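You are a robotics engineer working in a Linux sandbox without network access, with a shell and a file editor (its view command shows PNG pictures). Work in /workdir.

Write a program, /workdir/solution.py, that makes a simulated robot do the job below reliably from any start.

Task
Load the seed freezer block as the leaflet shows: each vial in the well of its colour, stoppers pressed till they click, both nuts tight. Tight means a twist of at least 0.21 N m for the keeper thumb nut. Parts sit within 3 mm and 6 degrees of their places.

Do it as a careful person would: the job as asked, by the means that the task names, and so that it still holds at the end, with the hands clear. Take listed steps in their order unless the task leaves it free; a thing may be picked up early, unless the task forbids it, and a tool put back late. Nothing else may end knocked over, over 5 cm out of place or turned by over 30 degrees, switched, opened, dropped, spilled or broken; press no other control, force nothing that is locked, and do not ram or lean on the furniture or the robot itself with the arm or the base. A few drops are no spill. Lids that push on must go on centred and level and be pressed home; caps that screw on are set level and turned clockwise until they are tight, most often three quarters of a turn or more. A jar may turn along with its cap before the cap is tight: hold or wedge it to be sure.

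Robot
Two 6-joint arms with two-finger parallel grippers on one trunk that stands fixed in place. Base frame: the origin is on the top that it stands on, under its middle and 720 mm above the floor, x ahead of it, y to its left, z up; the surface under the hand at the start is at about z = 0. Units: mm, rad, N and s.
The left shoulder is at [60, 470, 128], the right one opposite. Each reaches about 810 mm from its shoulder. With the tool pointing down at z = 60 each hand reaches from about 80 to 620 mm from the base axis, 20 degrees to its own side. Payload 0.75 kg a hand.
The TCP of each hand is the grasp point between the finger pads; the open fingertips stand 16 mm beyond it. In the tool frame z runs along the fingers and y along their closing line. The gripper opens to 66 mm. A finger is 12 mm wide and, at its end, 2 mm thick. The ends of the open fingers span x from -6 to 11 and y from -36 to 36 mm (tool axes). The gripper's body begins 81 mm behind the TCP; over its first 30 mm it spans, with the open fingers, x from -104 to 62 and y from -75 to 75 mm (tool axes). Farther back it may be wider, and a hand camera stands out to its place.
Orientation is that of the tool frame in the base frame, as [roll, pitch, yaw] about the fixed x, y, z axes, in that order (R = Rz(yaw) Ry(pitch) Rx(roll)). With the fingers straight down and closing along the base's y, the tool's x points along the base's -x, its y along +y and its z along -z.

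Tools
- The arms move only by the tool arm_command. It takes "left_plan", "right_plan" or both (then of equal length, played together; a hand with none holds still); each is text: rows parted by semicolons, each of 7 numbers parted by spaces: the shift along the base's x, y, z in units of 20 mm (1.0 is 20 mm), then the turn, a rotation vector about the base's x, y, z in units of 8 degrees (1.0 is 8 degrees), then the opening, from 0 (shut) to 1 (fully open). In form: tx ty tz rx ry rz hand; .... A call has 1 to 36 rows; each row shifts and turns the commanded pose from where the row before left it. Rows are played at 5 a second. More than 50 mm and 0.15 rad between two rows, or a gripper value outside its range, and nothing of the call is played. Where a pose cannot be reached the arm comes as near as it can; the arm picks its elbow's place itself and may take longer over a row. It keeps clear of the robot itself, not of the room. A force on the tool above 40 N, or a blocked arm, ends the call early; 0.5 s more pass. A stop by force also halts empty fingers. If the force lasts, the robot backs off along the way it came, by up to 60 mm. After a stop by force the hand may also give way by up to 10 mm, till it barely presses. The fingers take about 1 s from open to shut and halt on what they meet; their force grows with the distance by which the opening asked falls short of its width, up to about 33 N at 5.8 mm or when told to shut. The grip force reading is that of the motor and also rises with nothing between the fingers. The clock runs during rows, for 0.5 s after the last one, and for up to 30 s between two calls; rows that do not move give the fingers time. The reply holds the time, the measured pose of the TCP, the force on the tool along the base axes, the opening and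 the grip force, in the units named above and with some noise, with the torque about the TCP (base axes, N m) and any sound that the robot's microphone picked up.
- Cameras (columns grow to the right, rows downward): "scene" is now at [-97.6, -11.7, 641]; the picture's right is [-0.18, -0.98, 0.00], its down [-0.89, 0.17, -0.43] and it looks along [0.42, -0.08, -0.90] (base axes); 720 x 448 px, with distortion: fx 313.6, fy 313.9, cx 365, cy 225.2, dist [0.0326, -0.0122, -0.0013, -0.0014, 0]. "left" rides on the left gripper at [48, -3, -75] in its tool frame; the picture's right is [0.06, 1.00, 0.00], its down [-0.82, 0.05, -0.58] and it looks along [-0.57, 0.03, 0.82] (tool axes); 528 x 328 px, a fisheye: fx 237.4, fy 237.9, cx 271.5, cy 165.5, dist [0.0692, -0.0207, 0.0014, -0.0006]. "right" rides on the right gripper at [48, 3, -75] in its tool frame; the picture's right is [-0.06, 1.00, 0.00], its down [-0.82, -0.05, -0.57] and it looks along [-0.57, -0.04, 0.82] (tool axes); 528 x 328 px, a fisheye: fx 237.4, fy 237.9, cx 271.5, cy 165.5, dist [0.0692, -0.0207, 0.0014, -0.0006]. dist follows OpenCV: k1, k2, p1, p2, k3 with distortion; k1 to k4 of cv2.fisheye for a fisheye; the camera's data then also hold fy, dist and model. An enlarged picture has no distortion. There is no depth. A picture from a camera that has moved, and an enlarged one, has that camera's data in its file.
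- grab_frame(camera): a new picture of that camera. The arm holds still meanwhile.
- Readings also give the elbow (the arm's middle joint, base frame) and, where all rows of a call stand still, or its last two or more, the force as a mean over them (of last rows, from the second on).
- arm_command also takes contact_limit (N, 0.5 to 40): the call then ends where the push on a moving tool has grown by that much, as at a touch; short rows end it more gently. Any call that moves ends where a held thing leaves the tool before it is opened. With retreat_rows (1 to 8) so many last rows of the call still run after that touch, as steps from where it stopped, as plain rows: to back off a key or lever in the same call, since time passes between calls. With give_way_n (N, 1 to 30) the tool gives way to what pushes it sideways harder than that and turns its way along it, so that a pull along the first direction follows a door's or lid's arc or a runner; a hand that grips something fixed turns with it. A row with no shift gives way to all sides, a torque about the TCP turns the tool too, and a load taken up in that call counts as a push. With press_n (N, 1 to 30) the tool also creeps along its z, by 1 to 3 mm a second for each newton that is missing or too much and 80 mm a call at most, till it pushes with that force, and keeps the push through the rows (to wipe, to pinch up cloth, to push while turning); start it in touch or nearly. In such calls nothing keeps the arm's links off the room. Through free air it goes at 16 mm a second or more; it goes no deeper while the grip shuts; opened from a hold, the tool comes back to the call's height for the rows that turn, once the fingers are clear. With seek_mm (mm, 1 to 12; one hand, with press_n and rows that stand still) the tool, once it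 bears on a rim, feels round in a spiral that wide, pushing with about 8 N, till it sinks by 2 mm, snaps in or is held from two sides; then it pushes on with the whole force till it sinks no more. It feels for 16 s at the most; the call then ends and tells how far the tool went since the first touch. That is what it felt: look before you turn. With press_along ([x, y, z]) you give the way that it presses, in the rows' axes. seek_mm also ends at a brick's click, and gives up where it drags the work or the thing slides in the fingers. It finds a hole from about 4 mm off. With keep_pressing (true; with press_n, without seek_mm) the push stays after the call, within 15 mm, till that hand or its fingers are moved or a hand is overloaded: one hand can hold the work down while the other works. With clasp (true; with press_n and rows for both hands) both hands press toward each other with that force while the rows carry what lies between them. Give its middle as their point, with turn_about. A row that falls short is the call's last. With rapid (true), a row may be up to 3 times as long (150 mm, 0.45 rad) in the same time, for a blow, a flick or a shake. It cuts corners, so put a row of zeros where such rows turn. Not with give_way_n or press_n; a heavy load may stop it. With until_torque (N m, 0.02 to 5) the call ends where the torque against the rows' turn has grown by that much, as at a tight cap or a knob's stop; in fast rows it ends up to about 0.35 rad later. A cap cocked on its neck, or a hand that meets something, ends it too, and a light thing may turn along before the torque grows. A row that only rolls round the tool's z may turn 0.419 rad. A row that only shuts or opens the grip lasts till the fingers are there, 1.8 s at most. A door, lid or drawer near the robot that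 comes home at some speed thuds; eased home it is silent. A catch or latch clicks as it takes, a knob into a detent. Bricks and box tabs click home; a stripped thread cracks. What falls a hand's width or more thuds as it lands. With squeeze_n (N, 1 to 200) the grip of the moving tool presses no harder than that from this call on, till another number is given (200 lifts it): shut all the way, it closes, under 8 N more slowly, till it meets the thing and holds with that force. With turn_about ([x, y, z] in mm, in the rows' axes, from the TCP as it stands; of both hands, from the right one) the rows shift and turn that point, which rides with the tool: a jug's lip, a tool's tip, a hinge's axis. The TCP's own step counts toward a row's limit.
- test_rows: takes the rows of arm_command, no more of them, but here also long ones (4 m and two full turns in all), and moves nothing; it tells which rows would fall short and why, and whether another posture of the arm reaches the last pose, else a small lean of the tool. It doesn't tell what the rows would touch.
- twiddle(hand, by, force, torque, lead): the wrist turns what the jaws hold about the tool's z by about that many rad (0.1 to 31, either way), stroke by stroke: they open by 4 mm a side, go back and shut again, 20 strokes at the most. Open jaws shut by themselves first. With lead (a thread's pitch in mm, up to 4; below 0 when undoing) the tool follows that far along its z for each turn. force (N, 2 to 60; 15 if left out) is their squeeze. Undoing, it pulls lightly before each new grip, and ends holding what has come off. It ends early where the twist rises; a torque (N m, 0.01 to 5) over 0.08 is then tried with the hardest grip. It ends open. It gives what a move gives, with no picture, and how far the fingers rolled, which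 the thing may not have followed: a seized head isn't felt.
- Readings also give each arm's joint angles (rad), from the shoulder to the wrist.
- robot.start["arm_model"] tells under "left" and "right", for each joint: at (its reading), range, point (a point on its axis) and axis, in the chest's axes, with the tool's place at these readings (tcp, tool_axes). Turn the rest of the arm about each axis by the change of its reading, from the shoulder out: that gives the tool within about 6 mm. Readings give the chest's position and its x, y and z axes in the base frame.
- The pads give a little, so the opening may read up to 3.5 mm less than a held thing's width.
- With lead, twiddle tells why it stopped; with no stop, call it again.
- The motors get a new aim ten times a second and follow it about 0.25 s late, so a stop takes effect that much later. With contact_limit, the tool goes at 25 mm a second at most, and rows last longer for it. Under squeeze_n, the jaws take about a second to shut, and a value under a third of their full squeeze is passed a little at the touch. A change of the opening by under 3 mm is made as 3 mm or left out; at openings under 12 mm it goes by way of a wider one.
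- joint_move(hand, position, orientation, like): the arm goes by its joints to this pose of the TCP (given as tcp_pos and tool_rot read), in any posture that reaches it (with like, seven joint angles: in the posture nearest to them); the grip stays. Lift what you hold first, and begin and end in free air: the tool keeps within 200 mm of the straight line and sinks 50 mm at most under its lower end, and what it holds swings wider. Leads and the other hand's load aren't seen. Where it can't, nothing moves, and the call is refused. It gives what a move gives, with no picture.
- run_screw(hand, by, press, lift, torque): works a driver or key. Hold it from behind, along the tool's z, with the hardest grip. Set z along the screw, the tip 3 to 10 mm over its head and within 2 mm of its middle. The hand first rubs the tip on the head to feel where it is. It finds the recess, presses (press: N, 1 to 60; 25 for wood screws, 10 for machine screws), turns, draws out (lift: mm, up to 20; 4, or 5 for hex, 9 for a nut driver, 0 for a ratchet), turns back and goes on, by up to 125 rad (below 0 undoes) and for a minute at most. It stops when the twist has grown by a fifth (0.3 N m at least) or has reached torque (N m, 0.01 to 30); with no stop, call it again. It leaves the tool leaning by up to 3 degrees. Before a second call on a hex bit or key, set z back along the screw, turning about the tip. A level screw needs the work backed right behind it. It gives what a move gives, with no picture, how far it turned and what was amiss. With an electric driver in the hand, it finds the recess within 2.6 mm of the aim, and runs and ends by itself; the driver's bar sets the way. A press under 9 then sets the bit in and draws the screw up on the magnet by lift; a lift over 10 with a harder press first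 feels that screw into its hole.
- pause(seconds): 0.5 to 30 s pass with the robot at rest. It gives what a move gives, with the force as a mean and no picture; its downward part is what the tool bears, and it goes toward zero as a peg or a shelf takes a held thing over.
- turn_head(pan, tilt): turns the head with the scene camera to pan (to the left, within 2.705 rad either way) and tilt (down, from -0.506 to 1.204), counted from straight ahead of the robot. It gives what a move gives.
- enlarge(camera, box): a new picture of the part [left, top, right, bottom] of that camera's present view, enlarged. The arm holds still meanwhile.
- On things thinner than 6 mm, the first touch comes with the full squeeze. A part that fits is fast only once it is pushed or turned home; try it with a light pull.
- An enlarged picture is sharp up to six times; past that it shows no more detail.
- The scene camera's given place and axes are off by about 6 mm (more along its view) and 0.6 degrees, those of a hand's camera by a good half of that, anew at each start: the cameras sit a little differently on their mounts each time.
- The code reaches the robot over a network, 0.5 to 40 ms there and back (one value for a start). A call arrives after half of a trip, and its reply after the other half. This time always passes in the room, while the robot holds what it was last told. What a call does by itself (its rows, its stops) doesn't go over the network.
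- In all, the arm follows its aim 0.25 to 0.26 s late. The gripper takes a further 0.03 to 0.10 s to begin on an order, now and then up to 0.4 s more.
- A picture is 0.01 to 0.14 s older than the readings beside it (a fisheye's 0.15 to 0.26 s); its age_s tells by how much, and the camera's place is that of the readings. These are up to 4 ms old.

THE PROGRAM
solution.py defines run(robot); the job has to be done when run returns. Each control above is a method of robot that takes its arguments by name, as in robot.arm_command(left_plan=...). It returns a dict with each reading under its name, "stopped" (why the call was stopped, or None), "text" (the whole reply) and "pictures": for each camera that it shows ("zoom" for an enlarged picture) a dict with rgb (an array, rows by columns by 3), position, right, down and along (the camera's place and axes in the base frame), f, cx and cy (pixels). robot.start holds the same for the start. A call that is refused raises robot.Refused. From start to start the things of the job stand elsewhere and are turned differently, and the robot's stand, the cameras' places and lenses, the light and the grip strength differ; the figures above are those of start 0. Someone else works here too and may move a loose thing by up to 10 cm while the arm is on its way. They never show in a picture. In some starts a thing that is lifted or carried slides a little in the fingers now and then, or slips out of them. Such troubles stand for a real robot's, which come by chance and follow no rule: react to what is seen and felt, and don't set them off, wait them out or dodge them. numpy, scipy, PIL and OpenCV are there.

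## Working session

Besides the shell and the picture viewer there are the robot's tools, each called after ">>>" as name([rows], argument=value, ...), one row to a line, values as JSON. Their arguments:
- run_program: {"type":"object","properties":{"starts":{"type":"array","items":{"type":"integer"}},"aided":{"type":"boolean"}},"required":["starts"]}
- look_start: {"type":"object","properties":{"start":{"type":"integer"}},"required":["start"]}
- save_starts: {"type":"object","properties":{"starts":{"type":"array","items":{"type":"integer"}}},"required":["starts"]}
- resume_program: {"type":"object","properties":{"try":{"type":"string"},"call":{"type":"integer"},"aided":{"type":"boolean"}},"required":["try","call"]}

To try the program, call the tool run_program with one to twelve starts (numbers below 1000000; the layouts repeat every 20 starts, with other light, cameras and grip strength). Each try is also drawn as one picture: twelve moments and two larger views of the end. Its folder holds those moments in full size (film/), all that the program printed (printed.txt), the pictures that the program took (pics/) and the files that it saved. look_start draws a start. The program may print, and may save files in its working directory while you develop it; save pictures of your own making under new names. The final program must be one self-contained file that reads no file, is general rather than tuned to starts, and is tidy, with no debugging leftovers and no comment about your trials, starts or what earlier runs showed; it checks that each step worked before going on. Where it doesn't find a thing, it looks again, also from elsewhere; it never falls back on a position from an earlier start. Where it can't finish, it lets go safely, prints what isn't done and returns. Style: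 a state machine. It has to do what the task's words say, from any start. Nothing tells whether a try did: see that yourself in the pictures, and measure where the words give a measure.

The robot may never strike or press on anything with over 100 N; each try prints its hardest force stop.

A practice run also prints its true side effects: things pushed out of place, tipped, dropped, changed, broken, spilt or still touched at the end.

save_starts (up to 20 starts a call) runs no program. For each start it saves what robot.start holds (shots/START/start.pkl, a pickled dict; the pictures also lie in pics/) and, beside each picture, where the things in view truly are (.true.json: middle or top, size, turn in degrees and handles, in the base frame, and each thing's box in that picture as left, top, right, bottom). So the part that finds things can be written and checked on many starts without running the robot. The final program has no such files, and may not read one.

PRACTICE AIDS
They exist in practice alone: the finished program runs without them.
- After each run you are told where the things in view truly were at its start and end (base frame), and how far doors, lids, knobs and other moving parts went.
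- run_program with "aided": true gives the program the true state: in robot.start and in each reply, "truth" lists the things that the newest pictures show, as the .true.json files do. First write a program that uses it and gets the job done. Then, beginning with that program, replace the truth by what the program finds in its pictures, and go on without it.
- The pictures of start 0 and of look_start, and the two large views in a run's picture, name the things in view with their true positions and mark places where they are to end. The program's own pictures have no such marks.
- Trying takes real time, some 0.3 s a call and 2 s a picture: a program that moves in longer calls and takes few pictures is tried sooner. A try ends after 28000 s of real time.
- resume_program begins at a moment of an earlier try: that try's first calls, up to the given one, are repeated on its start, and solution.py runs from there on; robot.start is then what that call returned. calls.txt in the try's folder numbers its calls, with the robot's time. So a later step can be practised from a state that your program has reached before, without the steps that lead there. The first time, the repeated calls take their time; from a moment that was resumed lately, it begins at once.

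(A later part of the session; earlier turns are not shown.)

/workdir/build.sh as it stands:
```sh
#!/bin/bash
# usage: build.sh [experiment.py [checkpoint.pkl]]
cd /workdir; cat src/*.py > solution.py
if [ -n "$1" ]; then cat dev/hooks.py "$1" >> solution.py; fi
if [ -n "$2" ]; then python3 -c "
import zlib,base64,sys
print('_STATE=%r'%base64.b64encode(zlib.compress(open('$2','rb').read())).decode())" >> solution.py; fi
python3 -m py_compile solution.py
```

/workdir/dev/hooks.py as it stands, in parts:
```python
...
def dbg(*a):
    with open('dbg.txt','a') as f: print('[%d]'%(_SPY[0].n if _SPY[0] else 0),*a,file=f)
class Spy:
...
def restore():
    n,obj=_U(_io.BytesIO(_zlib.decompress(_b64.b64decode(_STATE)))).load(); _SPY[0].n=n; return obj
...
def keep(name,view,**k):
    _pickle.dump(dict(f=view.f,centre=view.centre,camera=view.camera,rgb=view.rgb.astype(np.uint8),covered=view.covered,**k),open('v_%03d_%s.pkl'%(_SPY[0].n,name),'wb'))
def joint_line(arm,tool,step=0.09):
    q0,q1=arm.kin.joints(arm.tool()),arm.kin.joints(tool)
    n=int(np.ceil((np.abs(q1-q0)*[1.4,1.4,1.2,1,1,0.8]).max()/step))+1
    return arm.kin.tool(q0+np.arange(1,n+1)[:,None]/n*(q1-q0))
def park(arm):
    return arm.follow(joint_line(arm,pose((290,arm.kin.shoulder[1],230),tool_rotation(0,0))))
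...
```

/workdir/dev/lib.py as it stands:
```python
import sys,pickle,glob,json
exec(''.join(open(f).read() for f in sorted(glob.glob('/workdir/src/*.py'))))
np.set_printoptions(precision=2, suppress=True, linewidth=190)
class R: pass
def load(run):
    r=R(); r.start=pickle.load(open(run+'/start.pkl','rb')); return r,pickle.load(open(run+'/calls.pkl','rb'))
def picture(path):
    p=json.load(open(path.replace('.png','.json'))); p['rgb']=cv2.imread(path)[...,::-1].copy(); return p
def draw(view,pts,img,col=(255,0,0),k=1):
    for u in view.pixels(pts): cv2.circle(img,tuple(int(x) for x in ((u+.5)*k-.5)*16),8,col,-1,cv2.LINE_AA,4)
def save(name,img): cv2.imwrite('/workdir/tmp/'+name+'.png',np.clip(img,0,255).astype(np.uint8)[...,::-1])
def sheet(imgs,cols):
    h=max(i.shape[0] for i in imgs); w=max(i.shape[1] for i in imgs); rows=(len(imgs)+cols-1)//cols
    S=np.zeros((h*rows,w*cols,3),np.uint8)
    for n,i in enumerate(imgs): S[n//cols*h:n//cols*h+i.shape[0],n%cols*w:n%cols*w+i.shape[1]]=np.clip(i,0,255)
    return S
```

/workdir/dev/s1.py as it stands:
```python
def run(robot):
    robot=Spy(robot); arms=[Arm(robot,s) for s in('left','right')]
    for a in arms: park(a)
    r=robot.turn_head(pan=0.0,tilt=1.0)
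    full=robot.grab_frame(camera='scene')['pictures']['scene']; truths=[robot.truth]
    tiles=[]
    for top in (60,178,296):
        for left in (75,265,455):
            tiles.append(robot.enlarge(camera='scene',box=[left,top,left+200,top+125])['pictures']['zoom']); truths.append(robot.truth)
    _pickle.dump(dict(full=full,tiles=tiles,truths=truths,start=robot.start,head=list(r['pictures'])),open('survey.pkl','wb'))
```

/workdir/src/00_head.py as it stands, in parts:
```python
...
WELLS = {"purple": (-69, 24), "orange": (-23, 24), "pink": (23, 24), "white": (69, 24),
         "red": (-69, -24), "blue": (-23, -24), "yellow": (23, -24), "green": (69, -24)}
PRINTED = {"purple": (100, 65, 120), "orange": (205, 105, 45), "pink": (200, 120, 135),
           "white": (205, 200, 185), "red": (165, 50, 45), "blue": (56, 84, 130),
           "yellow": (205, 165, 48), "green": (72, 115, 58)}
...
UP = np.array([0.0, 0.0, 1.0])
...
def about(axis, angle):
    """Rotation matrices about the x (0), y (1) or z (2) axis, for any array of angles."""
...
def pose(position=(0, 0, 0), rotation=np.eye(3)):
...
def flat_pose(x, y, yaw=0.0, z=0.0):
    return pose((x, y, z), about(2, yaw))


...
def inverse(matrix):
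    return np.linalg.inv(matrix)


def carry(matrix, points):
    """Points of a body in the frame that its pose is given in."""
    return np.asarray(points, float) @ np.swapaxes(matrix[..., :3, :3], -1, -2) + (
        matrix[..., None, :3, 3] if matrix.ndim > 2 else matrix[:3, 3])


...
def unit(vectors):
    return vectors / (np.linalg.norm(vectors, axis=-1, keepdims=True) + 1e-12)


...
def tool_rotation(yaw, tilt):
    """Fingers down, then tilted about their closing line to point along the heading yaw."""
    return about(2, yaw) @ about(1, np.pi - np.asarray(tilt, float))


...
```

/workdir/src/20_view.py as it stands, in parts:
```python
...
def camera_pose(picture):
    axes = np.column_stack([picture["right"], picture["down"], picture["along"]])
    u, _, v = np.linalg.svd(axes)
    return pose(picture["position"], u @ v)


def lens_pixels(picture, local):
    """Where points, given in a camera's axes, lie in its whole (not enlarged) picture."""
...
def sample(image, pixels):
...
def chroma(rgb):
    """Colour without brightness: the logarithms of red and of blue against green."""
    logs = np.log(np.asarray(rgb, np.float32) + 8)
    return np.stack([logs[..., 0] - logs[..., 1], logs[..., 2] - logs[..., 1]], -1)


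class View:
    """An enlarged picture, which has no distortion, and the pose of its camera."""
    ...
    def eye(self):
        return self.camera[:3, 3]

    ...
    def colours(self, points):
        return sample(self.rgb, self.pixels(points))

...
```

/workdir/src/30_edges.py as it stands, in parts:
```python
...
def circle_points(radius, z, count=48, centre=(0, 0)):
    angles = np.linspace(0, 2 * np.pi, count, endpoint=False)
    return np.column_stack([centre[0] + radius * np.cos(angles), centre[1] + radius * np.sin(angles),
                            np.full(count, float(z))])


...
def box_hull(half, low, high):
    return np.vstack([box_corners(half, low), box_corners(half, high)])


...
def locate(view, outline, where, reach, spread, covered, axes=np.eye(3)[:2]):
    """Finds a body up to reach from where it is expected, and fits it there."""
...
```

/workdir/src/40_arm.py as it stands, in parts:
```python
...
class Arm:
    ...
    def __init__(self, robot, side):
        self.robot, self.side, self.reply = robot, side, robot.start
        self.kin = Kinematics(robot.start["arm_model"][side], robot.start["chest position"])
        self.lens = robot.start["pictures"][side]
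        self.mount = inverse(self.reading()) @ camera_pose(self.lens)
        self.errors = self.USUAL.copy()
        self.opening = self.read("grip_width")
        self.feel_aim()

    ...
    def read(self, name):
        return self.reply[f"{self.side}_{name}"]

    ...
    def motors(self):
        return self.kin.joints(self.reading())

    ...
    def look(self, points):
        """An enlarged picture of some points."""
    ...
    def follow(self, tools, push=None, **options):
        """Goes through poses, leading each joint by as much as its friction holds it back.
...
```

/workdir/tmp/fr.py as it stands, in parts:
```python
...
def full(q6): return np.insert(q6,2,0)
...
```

```bash
cd /workdir && sed -i 's/self.opening = self.read("grip_width")/self.opening = min(self.read("grip_width"), FULL_OPENING)/' src/40_arm.py && ./build.sh dev/s1.py
```

```text
(no output)
```

>>> run_program(starts=[31,32,35], aided=true)

```text
start 31: the program ran to its end; ended at 9 s after 13 calls; force stops 0; side effects: none; picture: runs/023_start31/film.png
truly, at the start (base frame, mm): seed freezer block middle [390.0, -29.0, 50.0], turned -92.0 degrees; seed vial middle [422.0, 156.0, 37.0], turned 53.0 degrees; seed vial middle [398.0, 379.0, 31.0], turned 131.0 degrees; seed vial middle [255.0, 32.0, 31.0], turned 70.0 degrees; seed vial middle [170.0, 305.0, 31.0], turned -37.0 degrees; seed vial middle [504.0, 34.0, 31.0], turned 161.0 degrees; seed vial middle [398.0, 325.0, 31.0], turned -28.0 degrees; seed vial middle [288.0, 156.0, 31.0], turned 100.0 degrees; silica gel cartridge middle [494.0, 83.0, 36.0], turned -127.0 degrees; keeper plate middle [603.0, -437.0, 12.0], turned 161.0 degrees; stopper middle [352.0, -440.0, 10.0], turned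 -23.0 degrees; stopper middle [260.0, -402.0, 10.0], turned -115.0 degrees; stopper middle [255.0, -346.0, 10.0], turned -52.0 degrees; stopper middle [516.0, -198.0, 10.0], turned -41.0 degrees; stopper middle [521.0, -135.0, 10.0], turned 45.0 degrees; stopper middle [232.0, -163.0, 10.0], turned -128.0 degrees
truly, at the end (base frame, mm): seed freezer block middle [390.0, -29.0, 50.0], turned -92.0 degrees; seed vial middle [422.0, 156.0, 37.0], turned 53.0 degrees; seed vial middle [398.0, 379.0, 31.0], turned 131.0 degrees; seed vial middle [255.0, 32.0, 31.0], turned 70.0 degrees; seed vial middle [170.0, 305.0, 31.0], turned -37.0 degrees; seed vial middle [504.0, 34.0, 31.0], turned 161.0 degrees; seed vial middle [398.0, 325.0, 31.0], turned -28.0 degrees; seed vial middle [288.0, 156.0, 31.0], turned 100.0 degrees; silica gel cartridge middle [494.0, 83.0, 36.0], turned -127.0 degrees; keeper plate middle [603.0, -437.0, 12.0], turned 161.0 degrees; stopper middle [352.0, -440.0, 10.0], turned -23.0 degrees; stopper middle [260.0, -402.0, 10.0], turned -115.0 degrees; stopper middle [255.0, -346.0, 10.0], turned -52.0 degrees; stopper middle [516.0, -198.0, 10.0], turned -41.0 degrees; stopper middle [521.0, -135.0, 10.0], turned 45.0 degrees; stopper middle [232.0, -163.0, 10.0], turned -128.0 degrees

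start 32: the program ran to its end; ended at 9 s after 13 calls; force stops 0; side effects: none; picture: runs/023_start32/film.png
truly, at the start (base frame, mm): seed freezer block middle [378.0, -23.0, 50.0], turned -96.0 degrees; seed vial middle [459.0, 322.0, 31.0], turned -106.0 degrees; seed vial middle [463.0, 167.0, 31.0], turned 41.0 degrees; seed vial middle [478.0, -124.0, 31.0], turned 83.0 degrees; seed vial middle [169.0, 92.0, 31.0], turned -142.0 degrees; seed vial middle [253.0, -127.0, 31.0], turned -77.0 degrees; seed vial middle [457.0, 225.0, 31.0], turned 146.0 degrees; seed vial middle [253.0, 141.0, 31.0], turned -70.0 degrees; silica gel cartridge middle [384.0, 412.0, 36.0], turned -82.0 degrees; keeper plate middle [521.0, -302.0, 12.0], turned -92.0 degrees; stopper middle [216.0, -376.0, 10.0], turned -9.0 degrees; stopper middle [429.0, -223.0, 10.0], turned 106.0 degrees; stopper middle [146.0, -27.0, 10.0], turned 158.0 degrees; stopper middle [302.0, -301.0, 10.0], turned -102.0 degrees; stopper middle [508.0, -78.0, 10.0], turned 141.0 degrees; stopper middle [185.0, -131.0, 10.0], turned -84.0 degrees
truly, at the end (base frame, mm): seed freezer block middle [378.0, -23.0, 50.0], turned -96.0 degrees; seed vial middle [459.0, 322.0, 31.0], turned -106.0 degrees; seed vial middle [463.0, 167.0, 31.0], turned 41.0 degrees; seed vial middle [478.0, -124.0, 31.0], turned 83.0 degrees; seed vial middle [169.0, 92.0, 31.0], turned -142.0 degrees; seed vial middle [253.0, -127.0, 31.0], turned -77.0 degrees; seed vial middle [457.0, 225.0, 31.0], turned 146.0 degrees; seed vial middle [253.0, 141.0, 31.0], turned -70.0 degrees; silica gel cartridge middle [384.0, 412.0, 36.0], turned -82.0 degrees; keeper plate middle [521.0,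 -302.0, 12.0], turned -92.0 degrees; stopper middle [216.0, -376.0, 10.0], turned -9.0 degrees; stopper middle [429.0, -223.0, 10.0], turned 106.0 degrees; stopper middle [146.0, -27.0, 10.0], turned 158.0 degrees; stopper middle [302.0, -301.0, 10.0], turned -102.0 degrees; stopper middle [508.0, -78.0, 10.0], turned 141.0 degrees; stopper middle [185.0, -131.0, 10.0], turned -84.0 degrees

start 35: the program ran to its end; ended at 9 s after 13 calls; force stops 0; side effects: none; picture: runs/023_start35/film.png
truly, at the start (base frame, mm): seed freezer block middle [375.0, -22.0, 50.0], turned 0.0 degrees; seed vial middle [424.0, 324.0, 31.0], turned 131.0 degrees; seed vial middle [388.0, 142.0, 31.0], turned -123.0 degrees; seed vial middle [477.0, 113.0, 31.0], turned 7.0 degrees; seed vial middle [472.0, 328.0, 31.0], turned -166.0 degrees; seed vial middle [480.0, 68.0, 31.0], turned 1.0 degrees; seed vial middle [309.0, 433.0, 31.0], turned -100.0 degrees; seed vial middle [156.0, 40.0, 31.0], turned 43.0 degrees; silica gel cartridge middle [371.0, 81.0, 36.0], turned 92.0 degrees; keeper plate middle [496.0, -288.0, 12.0], turned 5.0 degrees; stopper middle [123.0, -63.0, 10.0], turned 31.0 degrees; stopper middle [118.0, -113.0, 10.0], turned 174.0 degrees; stopper middle [337.0, -180.0, 10.0], turned 134.0 degrees; stopper middle [305.0, -370.0, 10.0], turned 72.0 degrees; stopper middle [337.0, 129.0, 10.0], turned 61.0 degrees; stopper middle [463.0, -181.0, 10.0], turned 33.0 degrees
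truly, at the end (base frame, mm): seed freezer block middle [375.0, -22.0, 50.0], turned 0.0 degrees; seed vial middle [424.0, 324.0, 31.0], turned 131.0 degrees; seed vial middle [388.0, 142.0, 31.0], turned -123.0 degrees; seed vial middle [477.0, 113.0, 31.0], turned 7.0 degrees; seed vial middle [472.0, 328.0, 31.0], turned -166.0 degrees; seed vial middle [480.0, 68.0, 31.0], turned 1.0 degrees; seed vial middle [309.0, 433.0, 31.0], turned -100.0 degrees; seed vial middle [156.0, 40.0, 31.0], turned 43.0 degrees; silica gel cartridge middle [371.0, 81.0, 36.0], turned 92.0 degrees; keeper plate middle [496.0, -288.0, 12.0], turned 5.0 degrees; stopper middle [123.0, -63.0, 10.0], turned 31.0 degrees; stopper middle [118.0, -113.0, 10.0], turned 174.0 degrees; stopper middle [337.0, -180.0, 10.0], turned 134.0 degrees; stopper middle [305.0, -370.0, 10.0], turned 72.0 degrees; stopper middle [337.0, 129.0, 10.0], turned 61.0 degrees; stopper middle [463.0, -181.0, 10.0], turned 33.0 degrees
```

```bash
cd /workdir && cat > dev/sv.py <<'EOF'
exec(open('/workdir/dev/lib.py').read())
def surveys():
    return {int(f.split('start')[1].split('/')[0]):f for f in sorted(glob.glob('/workdir/runs/02[123]_start*/survey.pkl'))}
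def mosaic(tiles):
    f=min(t['f'] for t in tiles)
    low=np.min([-np.array([t['cx'],t['cy']])/t['f'] for t in tiles],0)*f
    high=np.max([(np.array(t['rgb'].shape[1::-1])-[t['cx'],t['cy']])/t['f'] for t in tiles],0)*f
    size=tuple(int(v) for v in high-low); rgb=np.zeros(size[::-1]+(3,),np.uint8)
    for t in tiles:
        k=f/t['f']; o=-low-k*np.array([t['cx'],t['cy']])+0.5*k-0.5
        cv2.warpAffine(t['rgb'],np.array([[k,0,o[0]],[0,k,o[1]]]),size,rgb,borderMode=cv2.BORDER_TRANSPARENT)
    return dict(tiles[0],rgb=rgb,f=f,cx=-low[0],cy=-low[1])
if __name__=='__main__':
    S=surveys(); print(sorted(S))
    d=pickle.load(open(S[0],'rb'))
    for t in d['tiles']: print(t['rgb'].shape,t['f'],t['cx'],t['cy'],np.array(t['position']),np.array(t['along']))
    print(d['head'],[len(t) for t in d['truths']], d['full'].keys())
    m=mosaic(d['tiles']); print(m['rgb'].shape); save('a',m['rgb'])
EOF
python3 dev/sv.py
```

```text
[0, 1, 2, 3, 4, 5, 6, 7, 8, 9, 30, 31, 32, 33, 34, 35, 36, 37, 38, 39]
(450, 720, 3) 1138.4 1035.6 591.3 [-87.2  -0.1 649.8] [ 0.54 -0.   -0.84]
(450, 720, 3) 1133.7 359.3 592.4 [-87.2  -0.1 649.8] [ 0.54 -0.   -0.84]
(450, 720, 3) 1138.4 -320.5 592.2 [-87.2  -0.1 649.8] [ 0.54 -0.   -0.84]
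(450, 720, 3) 1134.7 1035.2 169.7 [-87.2  -0.1 649.8] [ 0.54 -0.   -0.84]
(450, 720, 3) 1131.1 359.5 169.7 [-87.2  -0.1 649.8] [ 0.54 -0.   -0.84]
(450, 720, 3) 1133.3 -318.7 169.8 [-87.2  -0.1 649.8] [ 0.54 -0.   -0.84]
(450, 720, 3) 1139.1 1036.2 -253.1 [-87.2  -0.1 649.8] [ 0.54 -0.   -0.84]
(450, 720, 3) 1133.7 359.3 -253.1 [-87.2  -0.1 649.8] [ 0.54 -0.   -0.84]
(450, 720, 3) 1139.1 -321.3 -254.2 [-87.2  -0.1 649.8] [ 0.54 -0.   -0.84]
[] [16, 16, 16, 16, 16, 16, 16, 16, 16, 16] dict_keys(['position', 'right', 'down', 'along', 'f', 'cx', 'cy', 'fy', 'dist', 'model', 'age_s', 'rgb'])
(1292, 2068, 3)
```

View /workdir/tmp/a.png

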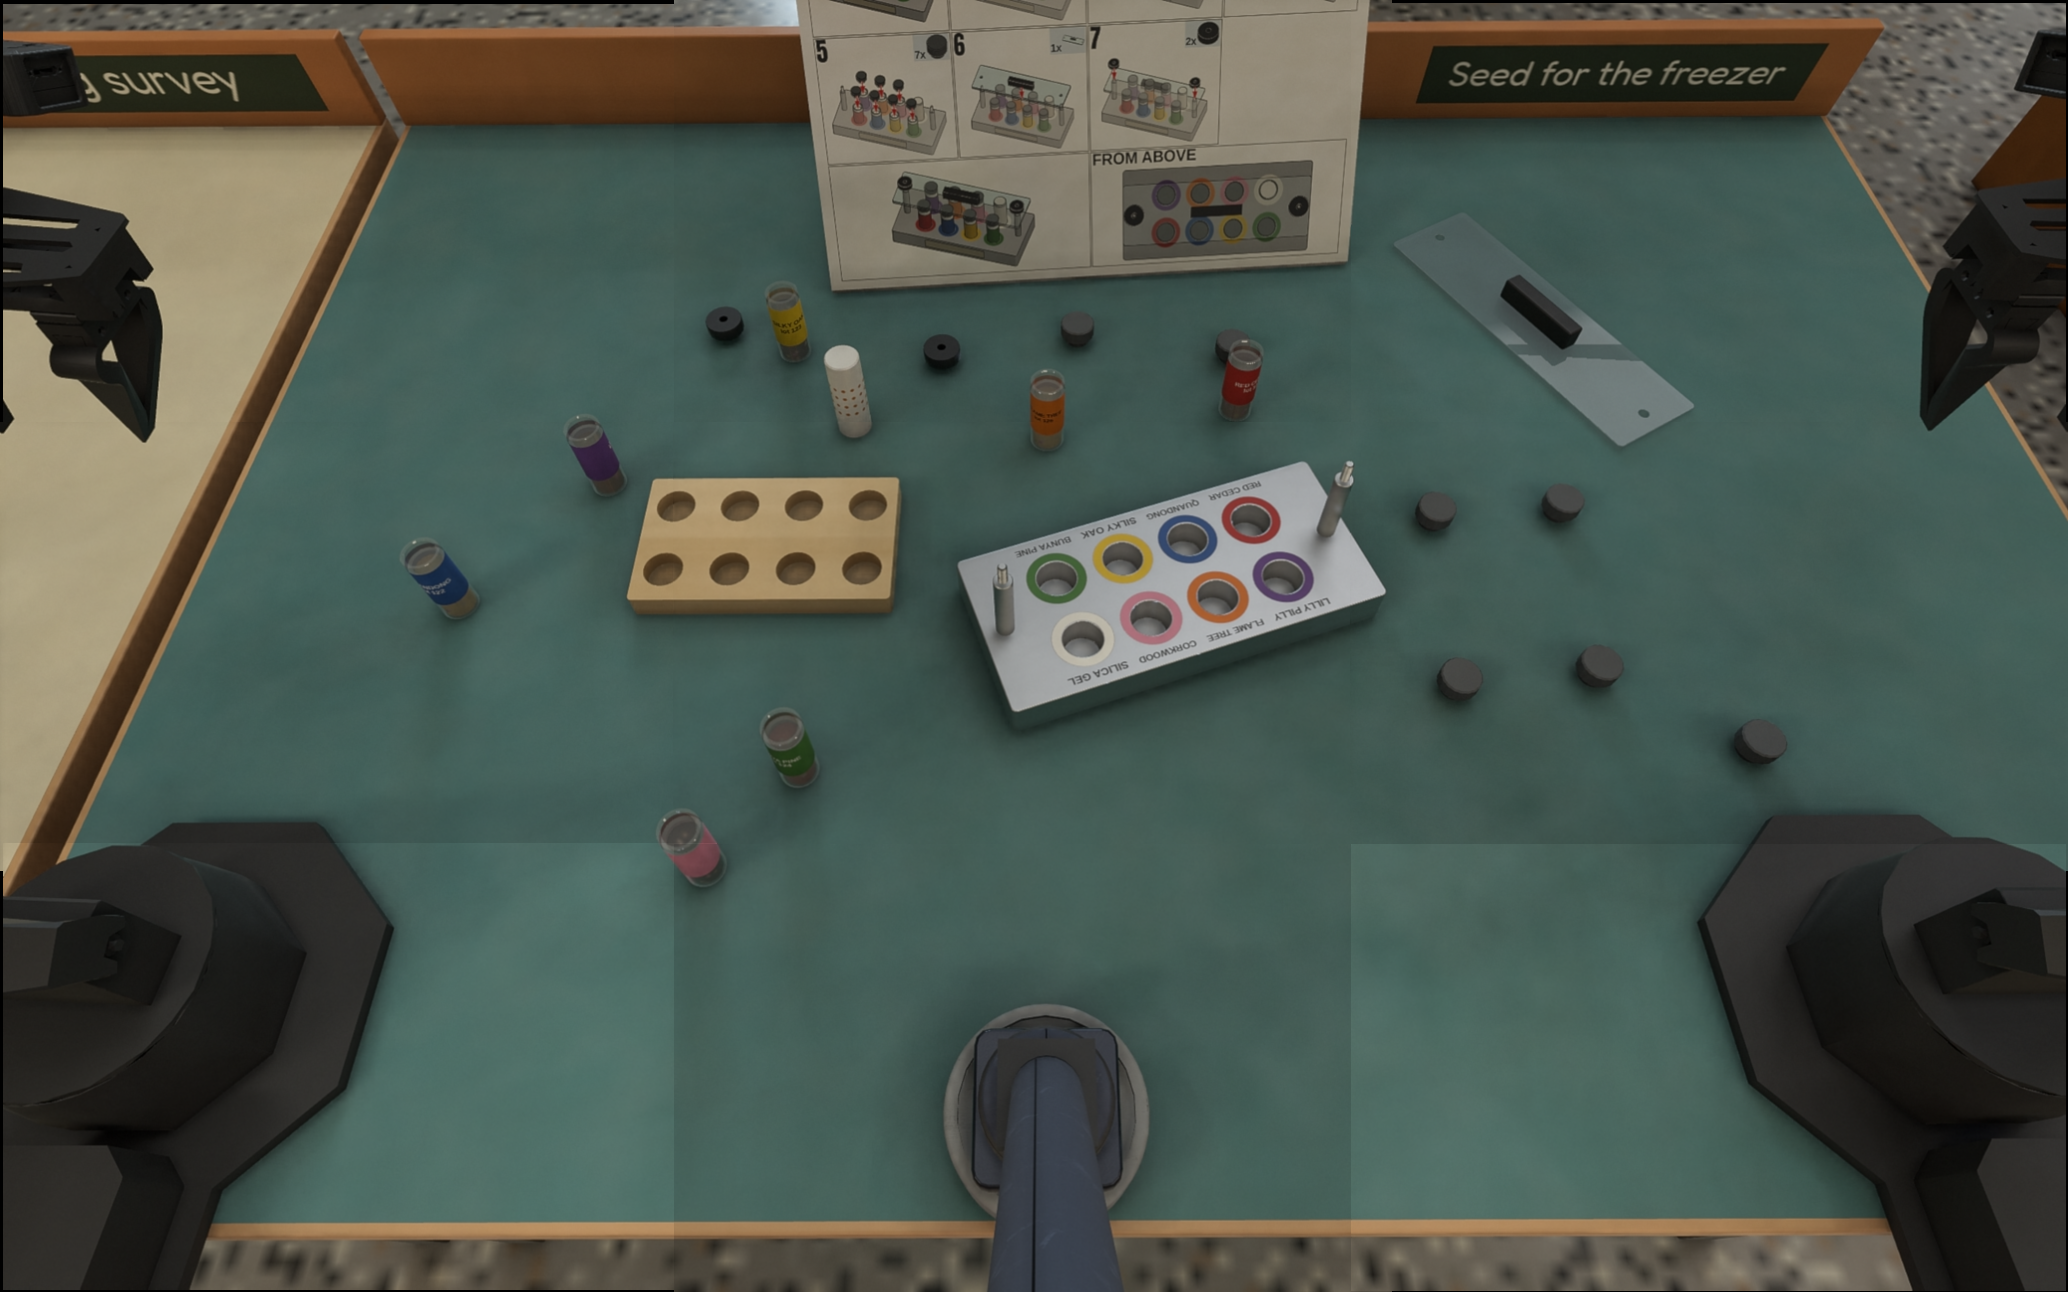

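```bash
cd /workdir && cat > src/25_head.py <<'EOF'


def mosaic(whole, tiles):
    """One picture from enlarged parts of a whole one, each brought to the exposure of the whole."""
    f = min(tile["f"] for tile in tiles)
    low = f * np.min([-np.array([tile["cx"], tile["cy"]]) / tile["f"] for tile in tiles], 0)
    high = f * np.max([(np.array(tile["rgb"].shape[1::-1]) - [tile["cx"], tile["cy"]]) / tile["f"] for tile in tiles], 0)
    width, height = (high - low).astype(int)
    rgb = np.zeros((height, width, 3), np.float32)
    for tile in tiles:
        centre, scale = np.array([tile["cx"], tile["cy"]]), f / tile["f"]
        rows, columns = np.mgrid[:tile["rgb"].shape[0]:6, :tile["rgb"].shape[1]:6]
        rays = np.stack([columns - centre[0], rows - centre[1], np.full(rows.shape, tile["f"])], -1)
        ratios = (sample(whole["rgb"], lens_pixels(whole, rays)) + 1.0) / (tile["rgb"][rows, columns] + 1.0)
        placing = np.column_stack([scale * np.eye(2), scale * (0.5 - centre) - low - 0.5])
        cv2.warpAffine((tile["rgb"] * np.median(ratios, (0, 1))).astype(np.float32), placing, (width, height), rgb,
                       borderMode=cv2.BORDER_TRANSPARENT)
    return dict(tiles[0], rgb=rgb, f=f, cx=-low[0], cy=-low[1])
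EOF
cat > dev/sv.py <<'EOF'
exec(open('/workdir/dev/lib.py').read())
def surveys():
    return {int(f.split('start')[1].split('/')[0]):f for f in sorted(glob.glob('/workdir/runs/02[123]_start*/survey.pkl'))}
def survey_view(n):
    d=pickle.load(open(surveys()[n],'rb')); m=mosaic(d['full'],d['tiles']); return View(m,camera_pose(m)),d
def topview(v,z,step=2.,x=(-100,820),y=(-720,720)):
    X,Y=np.meshgrid(np.arange(x[1],x[0],-step),np.arange(y[1],y[0],-step),indexing='ij')
    return v.colours(np.stack([X,Y,0*X+z],-1))
EOF
cat > dev/t1.py <<'EOF'
exec(open('/workdir/dev/sv.py').read())
ims=[]
for n in sorted(surveys()):
    v,d=survey_view(n); im=cv2.resize(topview(v,10,1.5),None,fx=.5,fy=.5,interpolation=cv2.INTER_AREA); im=np.clip(im*1.2,0,255).astype(np.uint8)
    cv2.putText(im,str(n),(3,14),0,.5,(255,255,255),1); ims.append(im)
    c=topview(v,0,4,(0,500),(-500,500)).reshape(-1,3); print(n,np.median(c,0),np.median(chroma(c),0))
save('a',sheet(ims,4))
EOF
python3 dev/t1.py
```

```text
0 [ 74.61 102.21  95.17] [-0.28 -0.06]
1 [ 90.35 109.83  97.25] [-0.18 -0.11]
2 [77.24 99.45 87.3 ] [-0.23 -0.12]
3 [76.09 95.26 84.85] [-0.2 -0.1]
4 [ 83.67 103.13  85.54] [-0.19 -0.17]
5 [ 78.67 100.12  87.15] [-0.23 -0.12]
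6 [ 77.65 100.42  89.17] [-0.23 -0.11]
7 [ 81.9  109.75 102.4 ] [-0.28 -0.05]
8 [ 83.55 105.55  94.42] [-0.21 -0.1 ]
9 [71.93 94.26 86.09] [-0.24 -0.08]
30 [ 82.93 107.18  95.  ] [-0.23 -0.11]
31 [80.13 98.72 87.56] [-0.19 -0.1 ]
32 [ 81.54 103.12  90.32] [-0.22 -0.12]
33 [ 85.95 112.01  99.29] [-0.24 -0.11]
34 [69.92 96.5  93.48] [-0.29 -0.03]
35 [ 99.07 126.37 112.92] [-0.23 -0.1 ]
36 [74.84 92.66 81.88] [-0.19 -0.11]
37 [68.36 88.41 79.2 ] [-0.23 -0.1 ]
38 [62.48 81.33 70.98] [-0.24 -0.12]
39 [ 86.35 112.38  99.11] [-0.24 -0.12]
```

View /workdir/tmp/a.png

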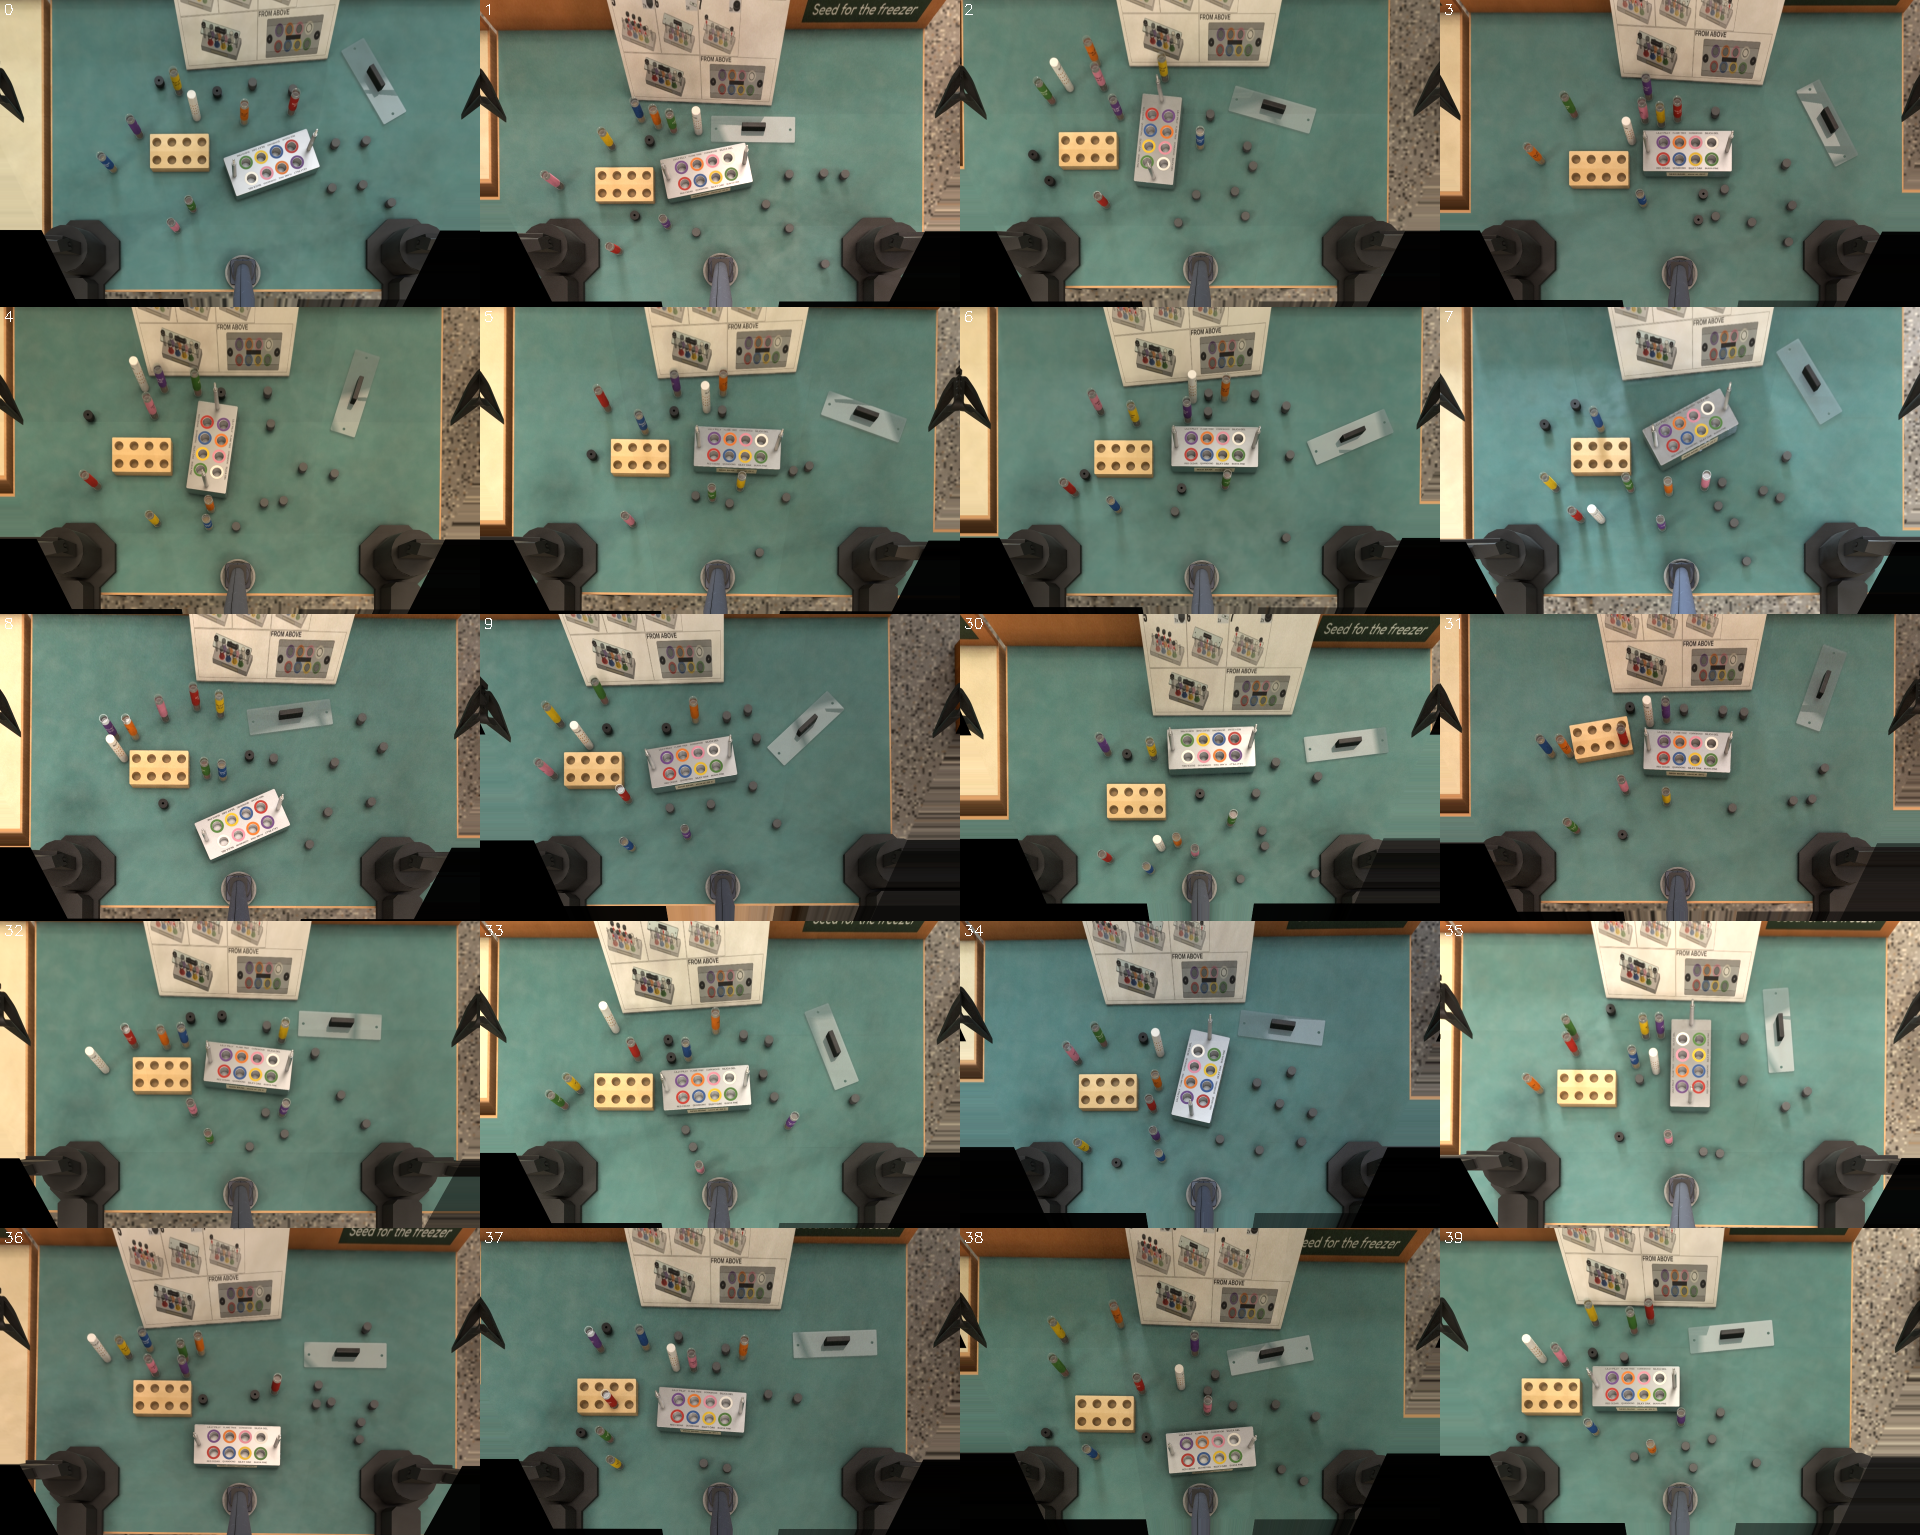

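```bash
cd /workdir && cat > dev/t2.py <<'EOF'
exec(open('/workdir/dev/sv.py').read())
import collections
C=collections.defaultdict(list)
for n in sorted(surveys()):
    v,d=survey_view(n)
    if n in (0,1):
        for tile in d['tiles']:
            centre=np.array([tile['cx'],tile['cy']]); rows,columns=np.mgrid[:450:6,:720:6]
            rays=np.stack([columns-centre[0],rows-centre[1],np.full(rows.shape,tile['f'])],-1)
            print(np.median((sample(d['full']['rgb'],lens_pixels(d['full'],rays))+1.)/(tile['rgb'][rows,columns]+1.),(0,1)),end='')
        print()
    c=topview(v,0,4,(0,500),(-500,500)).reshape(-1,3); tab=np.median(c,0); v.rgb*=np.array([76,100,90])/tab
    def feat(c): return np.r_[chroma(c),np.log(c.mean()/89)]
    T=d['truths'][0]; errs=[]
    for t in T:
        p=np.r_[t['centre'][:2],t['centre'][2]-31 if 'vial' in t['name'] else 0]; u=unit((v.eye-p)*[1,1,0])
        if 'block' in t['name']:
            B=flat_pose(*p[:2],np.radians(t['yaw'])); f=locate(v,block_outline,B,20,[10,10,10,.03,.03,.05],v.covered); errs.append(f.share)
            v.camera=B@inverse(f.pose)@v.camera
            for name,w in WELLS.items(): C['ring '+name].append(feat(np.median(v.colours(carry(B,circle_points(16.5,30,24,w))),0)))
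            C['blocktop'].append(feat(np.median(v.colours(carry(B,circle_points(20,30,24,(104,0)))),0)))
    for t in T:
        p=np.r_[t['centre'][:2],t['centre'][2]-31 if 'vial' in t['name'] else 0]; u=unit((v.eye-p)*[1,1,0])
        if 'vial' in t['name']:
            f=locate(v,vial_outline,pose(p),8,[5,5,.5,.001,.001,.001],v.covered); errs.append(f.share)
            pts=np.array([f.pose[:3,3]+12*about(2,a)@u+z*UP for a in np.linspace(-.9,.9,7) for z in (24,30,36,42,48)]); c=np.median(v.colours(pts),0)
            name=min(PRINTED,key=lambda k:np.linalg.norm(chroma(c)-1.15*chroma(PRINTED[k])) if k!='white' else 9); C[name].append(feat(c))
        if 'cartridge' in t['name']: C['cart top'].append(feat(v.colours([p+72*UP])[0])); C['cart side'].append(feat(v.colours([p+62*UP+12*u])[0]))
        if 'stopper' in t['name']: C['stopper'].append(feat(v.colours([p+19*UP])[0])); C['stopper side'].append(feat(v.colours([p+13*UP+12*u])[0]))
        if 'plate' in t['name']:
            P=flat_pose(*p[:2],np.radians(t['yaw'])); C['handle'].append(feat(v.colours([p+21*UP])[0])); C['plate'].append(feat(np.median(v.colours(carry(P,circle_points(25,5,20,(80,0)))),0)))
    C['table'] += [feat(x) for x in topview(v,0,4,(120,480),(-560,-480)).reshape(-1,3)[::50]]
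for k,x in C.items(): x=np.array(x); print('%-13s'%k,len(x),np.median(x,0),np.percentile(x,3,0),np.percentile(x,97,0))
EOF
python3 dev/t2.py
```

```text
[1.1 1.1 1.1][1.15 1.15 1.15][1.15 1.15 1.15][1.1 1.1 1.1][1.12 1.12 1.12][1.15 1.15 1.15][1.   0.99 1.  ][1.14 1.14 1.14][1.02 1.02 1.02]
[0.97 0.97 0.97][1.08 1.08 1.09][0.98 0.98 0.98][1.02 1.02 1.02][1.01 1.02 1.02][1.01 1.02 1.01][1.03 1.03 1.03][1.06 1.06 1.06][0.98 0.97 0.98]
ring purple   20 [0.33 0.43 0.01] [ 0.29  0.39 -0.09] [0.37 0.48 0.07]
ring orange   20 [ 0.6  -0.73  0.24] [ 0.55 -0.84  0.16] [ 0.63 -0.65  0.28]
ring pink     20 [0.45 0.06 0.51] [0.41 0.05 0.44] [0.47 0.07 0.56]
ring white    20 [ 0.05 -0.1   0.8 ] [ 0.01 -0.11  0.74] [ 0.07 -0.1   0.85]
ring red      20 [ 0.98 -0.14 -0.04] [ 0.87 -0.16 -0.13] [ 1.07 -0.1   0.03]
ring blue     20 [-0.29  0.36 -0.05] [-0.32  0.32 -0.14] [-0.24  0.39  0.01]
ring yellow   20 [ 0.21 -1.11  0.4 ] [ 0.19 -1.23  0.34] [ 0.22 -1.    0.46]
ring green    20 [-0.32 -0.58 -0.1 ] [-0.34 -0.62 -0.16] [-0.28 -0.52 -0.04]
blocktop      20 [ 0.03 -0.05  0.61] [ 0.01 -0.07  0.32] [ 0.04 -0.03  0.83]
red           20 [ 1.14 -0.23 -0.56] [ 1.05 -0.3  -0.77] [ 1.21 -0.19 -0.46]
blue          20 [-0.42  0.4  -0.56] [-0.48  0.32 -0.71] [-0.31  0.43 -0.44]
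yellow        20 [ 0.21 -1.5  -0.1 ] [ 0.19 -1.64 -0.25] [ 0.24 -1.39  0.06]
green         20 [-0.42 -0.73 -0.65] [-0.44 -0.8  -0.88] [-0.36 -0.64 -0.48]
purple        20 [ 0.36  0.49 -0.51] [ 0.32  0.44 -0.7 ] [ 0.43  0.57 -0.33]
orange        20 [ 0.62 -1.07 -0.25] [ 0.58 -1.19 -0.48] [ 0.66 -0.9  -0.18]
pink          20 [0.48 0.07 0.07] [ 0.43  0.04 -0.05] [0.52 0.08 0.14]
cart top      20 [ 0.05 -0.09  0.81] [ 0.02 -0.11  0.7 ] [ 0.07 -0.07  0.91]
cart side     20 [ 0.05 -0.11  0.34] [ 0.02 -0.17 -0.07] [ 0.1  -0.09  0.5 ]
handle        20 [ 0.05 -0.06 -0.42] [ 0.02 -0.07 -0.71] [ 0.07 -0.02 -0.27]
plate         20 [-0.08 -0.06  0.33] [-0.14 -0.07  0.07] [-0.03 -0.03  0.47]
stopper       120 [ 0.03 -0.06 -0.15] [ 0.01 -0.08 -0.21] [ 0.04 -0.04 -0.08]
stopper side  120 [-0.   -0.07 -0.85] [-0.04 -0.1  -1.15] [ 0.04 -0.04 -0.42]
table         720 [-0.25 -0.09 -0.03] [-0.3  -0.2  -0.68] [ 0.16 -0.04  0.27]
```

```bash
cd /workdir && cat > dev/t3.py <<'EOF'
exec(open('/workdir/dev/sv.py').read())
v,d=survey_view(0)
t=[t for t in d['truths'][0] if 'block' in t['name']][0]; B=flat_pose(*t['centre'][:2],np.radians(t['yaw'])); f=locate(v,block_outline,B,20,[10,10,10,.03,.03,.05],v.covered)
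v.camera=B@inverse(f.pose)@v.camera
def hit(px,z):
    r=v.camera[:3,:3]@np.r_[(np.array(px)-v.centre)/v.f,1]; return v.eye+r*(z-v.eye[2])/r[2]
def height(pxtop,pxbot):
    b=hit(pxbot,0); zs=np.arange(0,200,.5); return b,zs[np.argmin([np.linalg.norm(hit(pxtop,z)[:2]-b[:2]) for z in zs])]
print('leaflet',hit((832,292),0),hit((1347,264),0))
print('rack',height((628,598),(634,614)),height((894,597),(891,614)))
for z in (20,24): print(z,[hit(p,z) for p in((653,478),(901,477),(894,597),(628,598))],[hit(p,z) for p in((676,506),(740,505),(803,505),(868,505),(663,568),(862,567),(643,568),(683,568))])
print('base',[hit(p,20) for p in ((172,823),(322,823),(388,925),(340,1087),(215,1190))],[hit(p,0) for p in((393,930),(347,1090))])
print('pole',[hit(p,0) for p in((1046,1003),(944,1110),(1149,1110))])
img=np.clip(v.rgb,0,255).astype(np.uint8)
for s in (1,-1):
    for r,z,c in ((105,0,(255,0,0)),(105,20,(255,0,0)),(72,20,(255,255,0)),(72,75,(255,255,0)),(55,90,(0,255,255)),(55,150,(0,255,255))): draw(v,circle_points(r,z,120,(60,470*s)),img,c)
for r,z in ((57,0),(57,20)): draw(v,circle_points(r,z,90),img,(255,0,0))
draw(v,circle_points(45,60,90),img,(255,255,0))
a=np.clip(255*(img[780:,:1200]/255.)**.7,0,255)
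full=d['start']['pictures']['scene']['rgb']; 
save('a',a)
EOF
python3 dev/t3.py; ls runs/0*_start*/pics | head -0; python3 - <<'EOF'
import pickle,numpy as np
s=pickle.load(open('/workdir/shots/0/start.pkl','rb')); print(np.round(s['arm_model']['left']['range'],2))
EOF
```

```text
leaflet [617.13 167.14   0.  ] [ 643.65 -255.46    0.  ]
rack (array([311.12, 272.01,   0.  ]), np.float64(18.5)) (array([309.23, 100.1 ,   0.  ]), np.float64(19.5))
20 [array([410.57, 270.93,  20.  ]), array([409.26,  97.01,  20.  ]), array([309.93,  95.92,  20.  ]), array([311.1 , 269.82,  20.  ])] [array([385.84, 250.72,  20.  ]), array([386.16, 206.63,  20.  ]), array([385.63, 163.15,  20.  ]), array([385.08, 118.34,  20.  ]), array([334.46, 250.92,  20.  ]), array([333.74, 118.59,  20.  ]), array([334.61, 264.25,  20.  ]), array([334.31, 237.59,  20.  ])]
24 [array([407.38, 269.21,  24.  ]), array([406.08,  96.4 ,  24.  ]), array([307.39,  95.32,  24.  ]), array([308.55, 268.1 ,  24.  ])] [array([382.81, 249.13,  24.  ]), array([383.13, 205.32,  24.  ]), array([382.6 , 162.11,  24.  ]), array([382.05, 117.6 ,  24.  ]), array([331.76, 249.32,  24.  ]), array([331.04, 117.84,  24.  ]), array([331.91, 262.57,  24.  ]), array([331.61, 236.08,  24.  ])]
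base [array([158.96, 506.93,  20.  ]), array([158.18, 419.17,  20.  ]), array([ 98.57, 362.69,  20.  ]), array([ 15.66, 362.27,  20.  ]), array([-30.86, 408.62,  20.  ])] [array([101.61, 370.55,   0.  ]), array([ 17.4 , 369.64,   0.  ])]
pole [array([58.91, -0.1 ,  0.  ]), array([ 5.61, 53.72,  0.  ]), array([  4.9 , -53.04,   0.  ])]
[[-3.05  3.05]
 [-1.82  1.22]
 [ 0.    0.  ]
 [ 0.03  3.11]
 [-3.05  3.05]
 [-1.83  2.2 ]
 [-3.05  3.05]]
```

View /workdir/tmp/a.png

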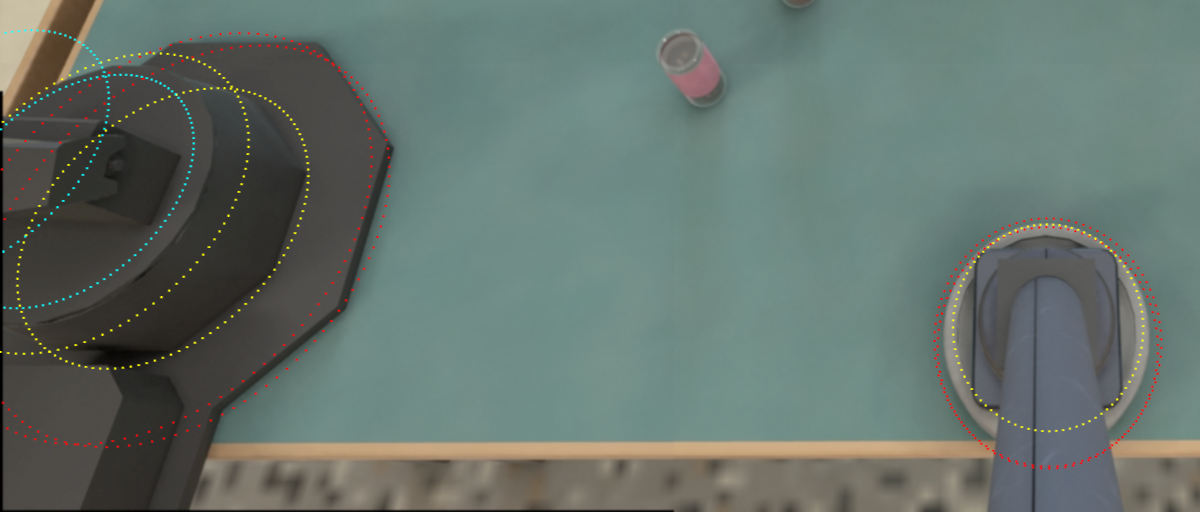

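```bash
cd /workdir && cat > dev/e11.py <<'EOF'
def run(robot):
    robot=Spy(robot); arms,cal,T0=restore(); a=arms[1]
    def aimed(p,yaw,tilt): return pose(p,tool_rotation(yaw,tilt))
    a.follow(joint_line(a,aimed((40,-230,200),1.6,0.9))); 
    v=a.look(box_hull((110,60),0,330)+[-40,0,0]); keep('pole',v,marks=[np.array([(x,0,z) for x in range(-150,101,10)]) for z in range(0,351,50)]+[np.array([(x,0,z) for z in range(0,351,10)]) for x in (-100,-50,0,50)]); dbg(a.motors())
    a.follow(joint_line(a,aimed((330,-380,220),0.7,1.0))); 
    v=a.look(box_hull((130,50),0,420)+[570,-150,0]); keep('leaf',v,marks=[np.array([(x,-157,z) for x in range(450,701,10)]) for z in range(0,451,50)]+[np.array([(x,-157,z) for z in range(0,451,10)]) for x in (500,550,600,650)]); dbg(a.motors())
    park(a)
EOF
./build.sh dev/e11.py runs/017_start1/ck_plated_186.pkl; cat > dev/t4.py <<'EOF'
exec(open('/workdir/dev/sv.py').read())
v,d=survey_view(1)
t=[t for t in d['truths'][0] if 'block' in t['name']][0]; B=flat_pose(*t['centre'][:2],np.radians(t['yaw'])); f=locate(v,block_outline,B,20,[10,10,10,.03,.03,.05],v.covered)
v.camera=B@inverse(f.pose)@v.camera
im=topview(v,0,1,(440,600),(-300,400)); 
white=(np.abs(chroma(im)[...,0]-.08)<.12)&(im.mean(-1)>120)
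r=white[600-540]; print('y range at x=540',400-np.nonzero(r)[0][[0,-1]]); print([(y,600-np.nonzero(white[:100,400-y])[0].max()) for y in(-140,-100,-50,0,250)])
EOF
python3 dev/t4.py
```

```text
y range at x=540 [ 269 -162]
[(-140, np.int64(510)), (-100, np.int64(512)), (-50, np.int64(515)), (0, np.int64(517)), (250, np.int64(534))]
```

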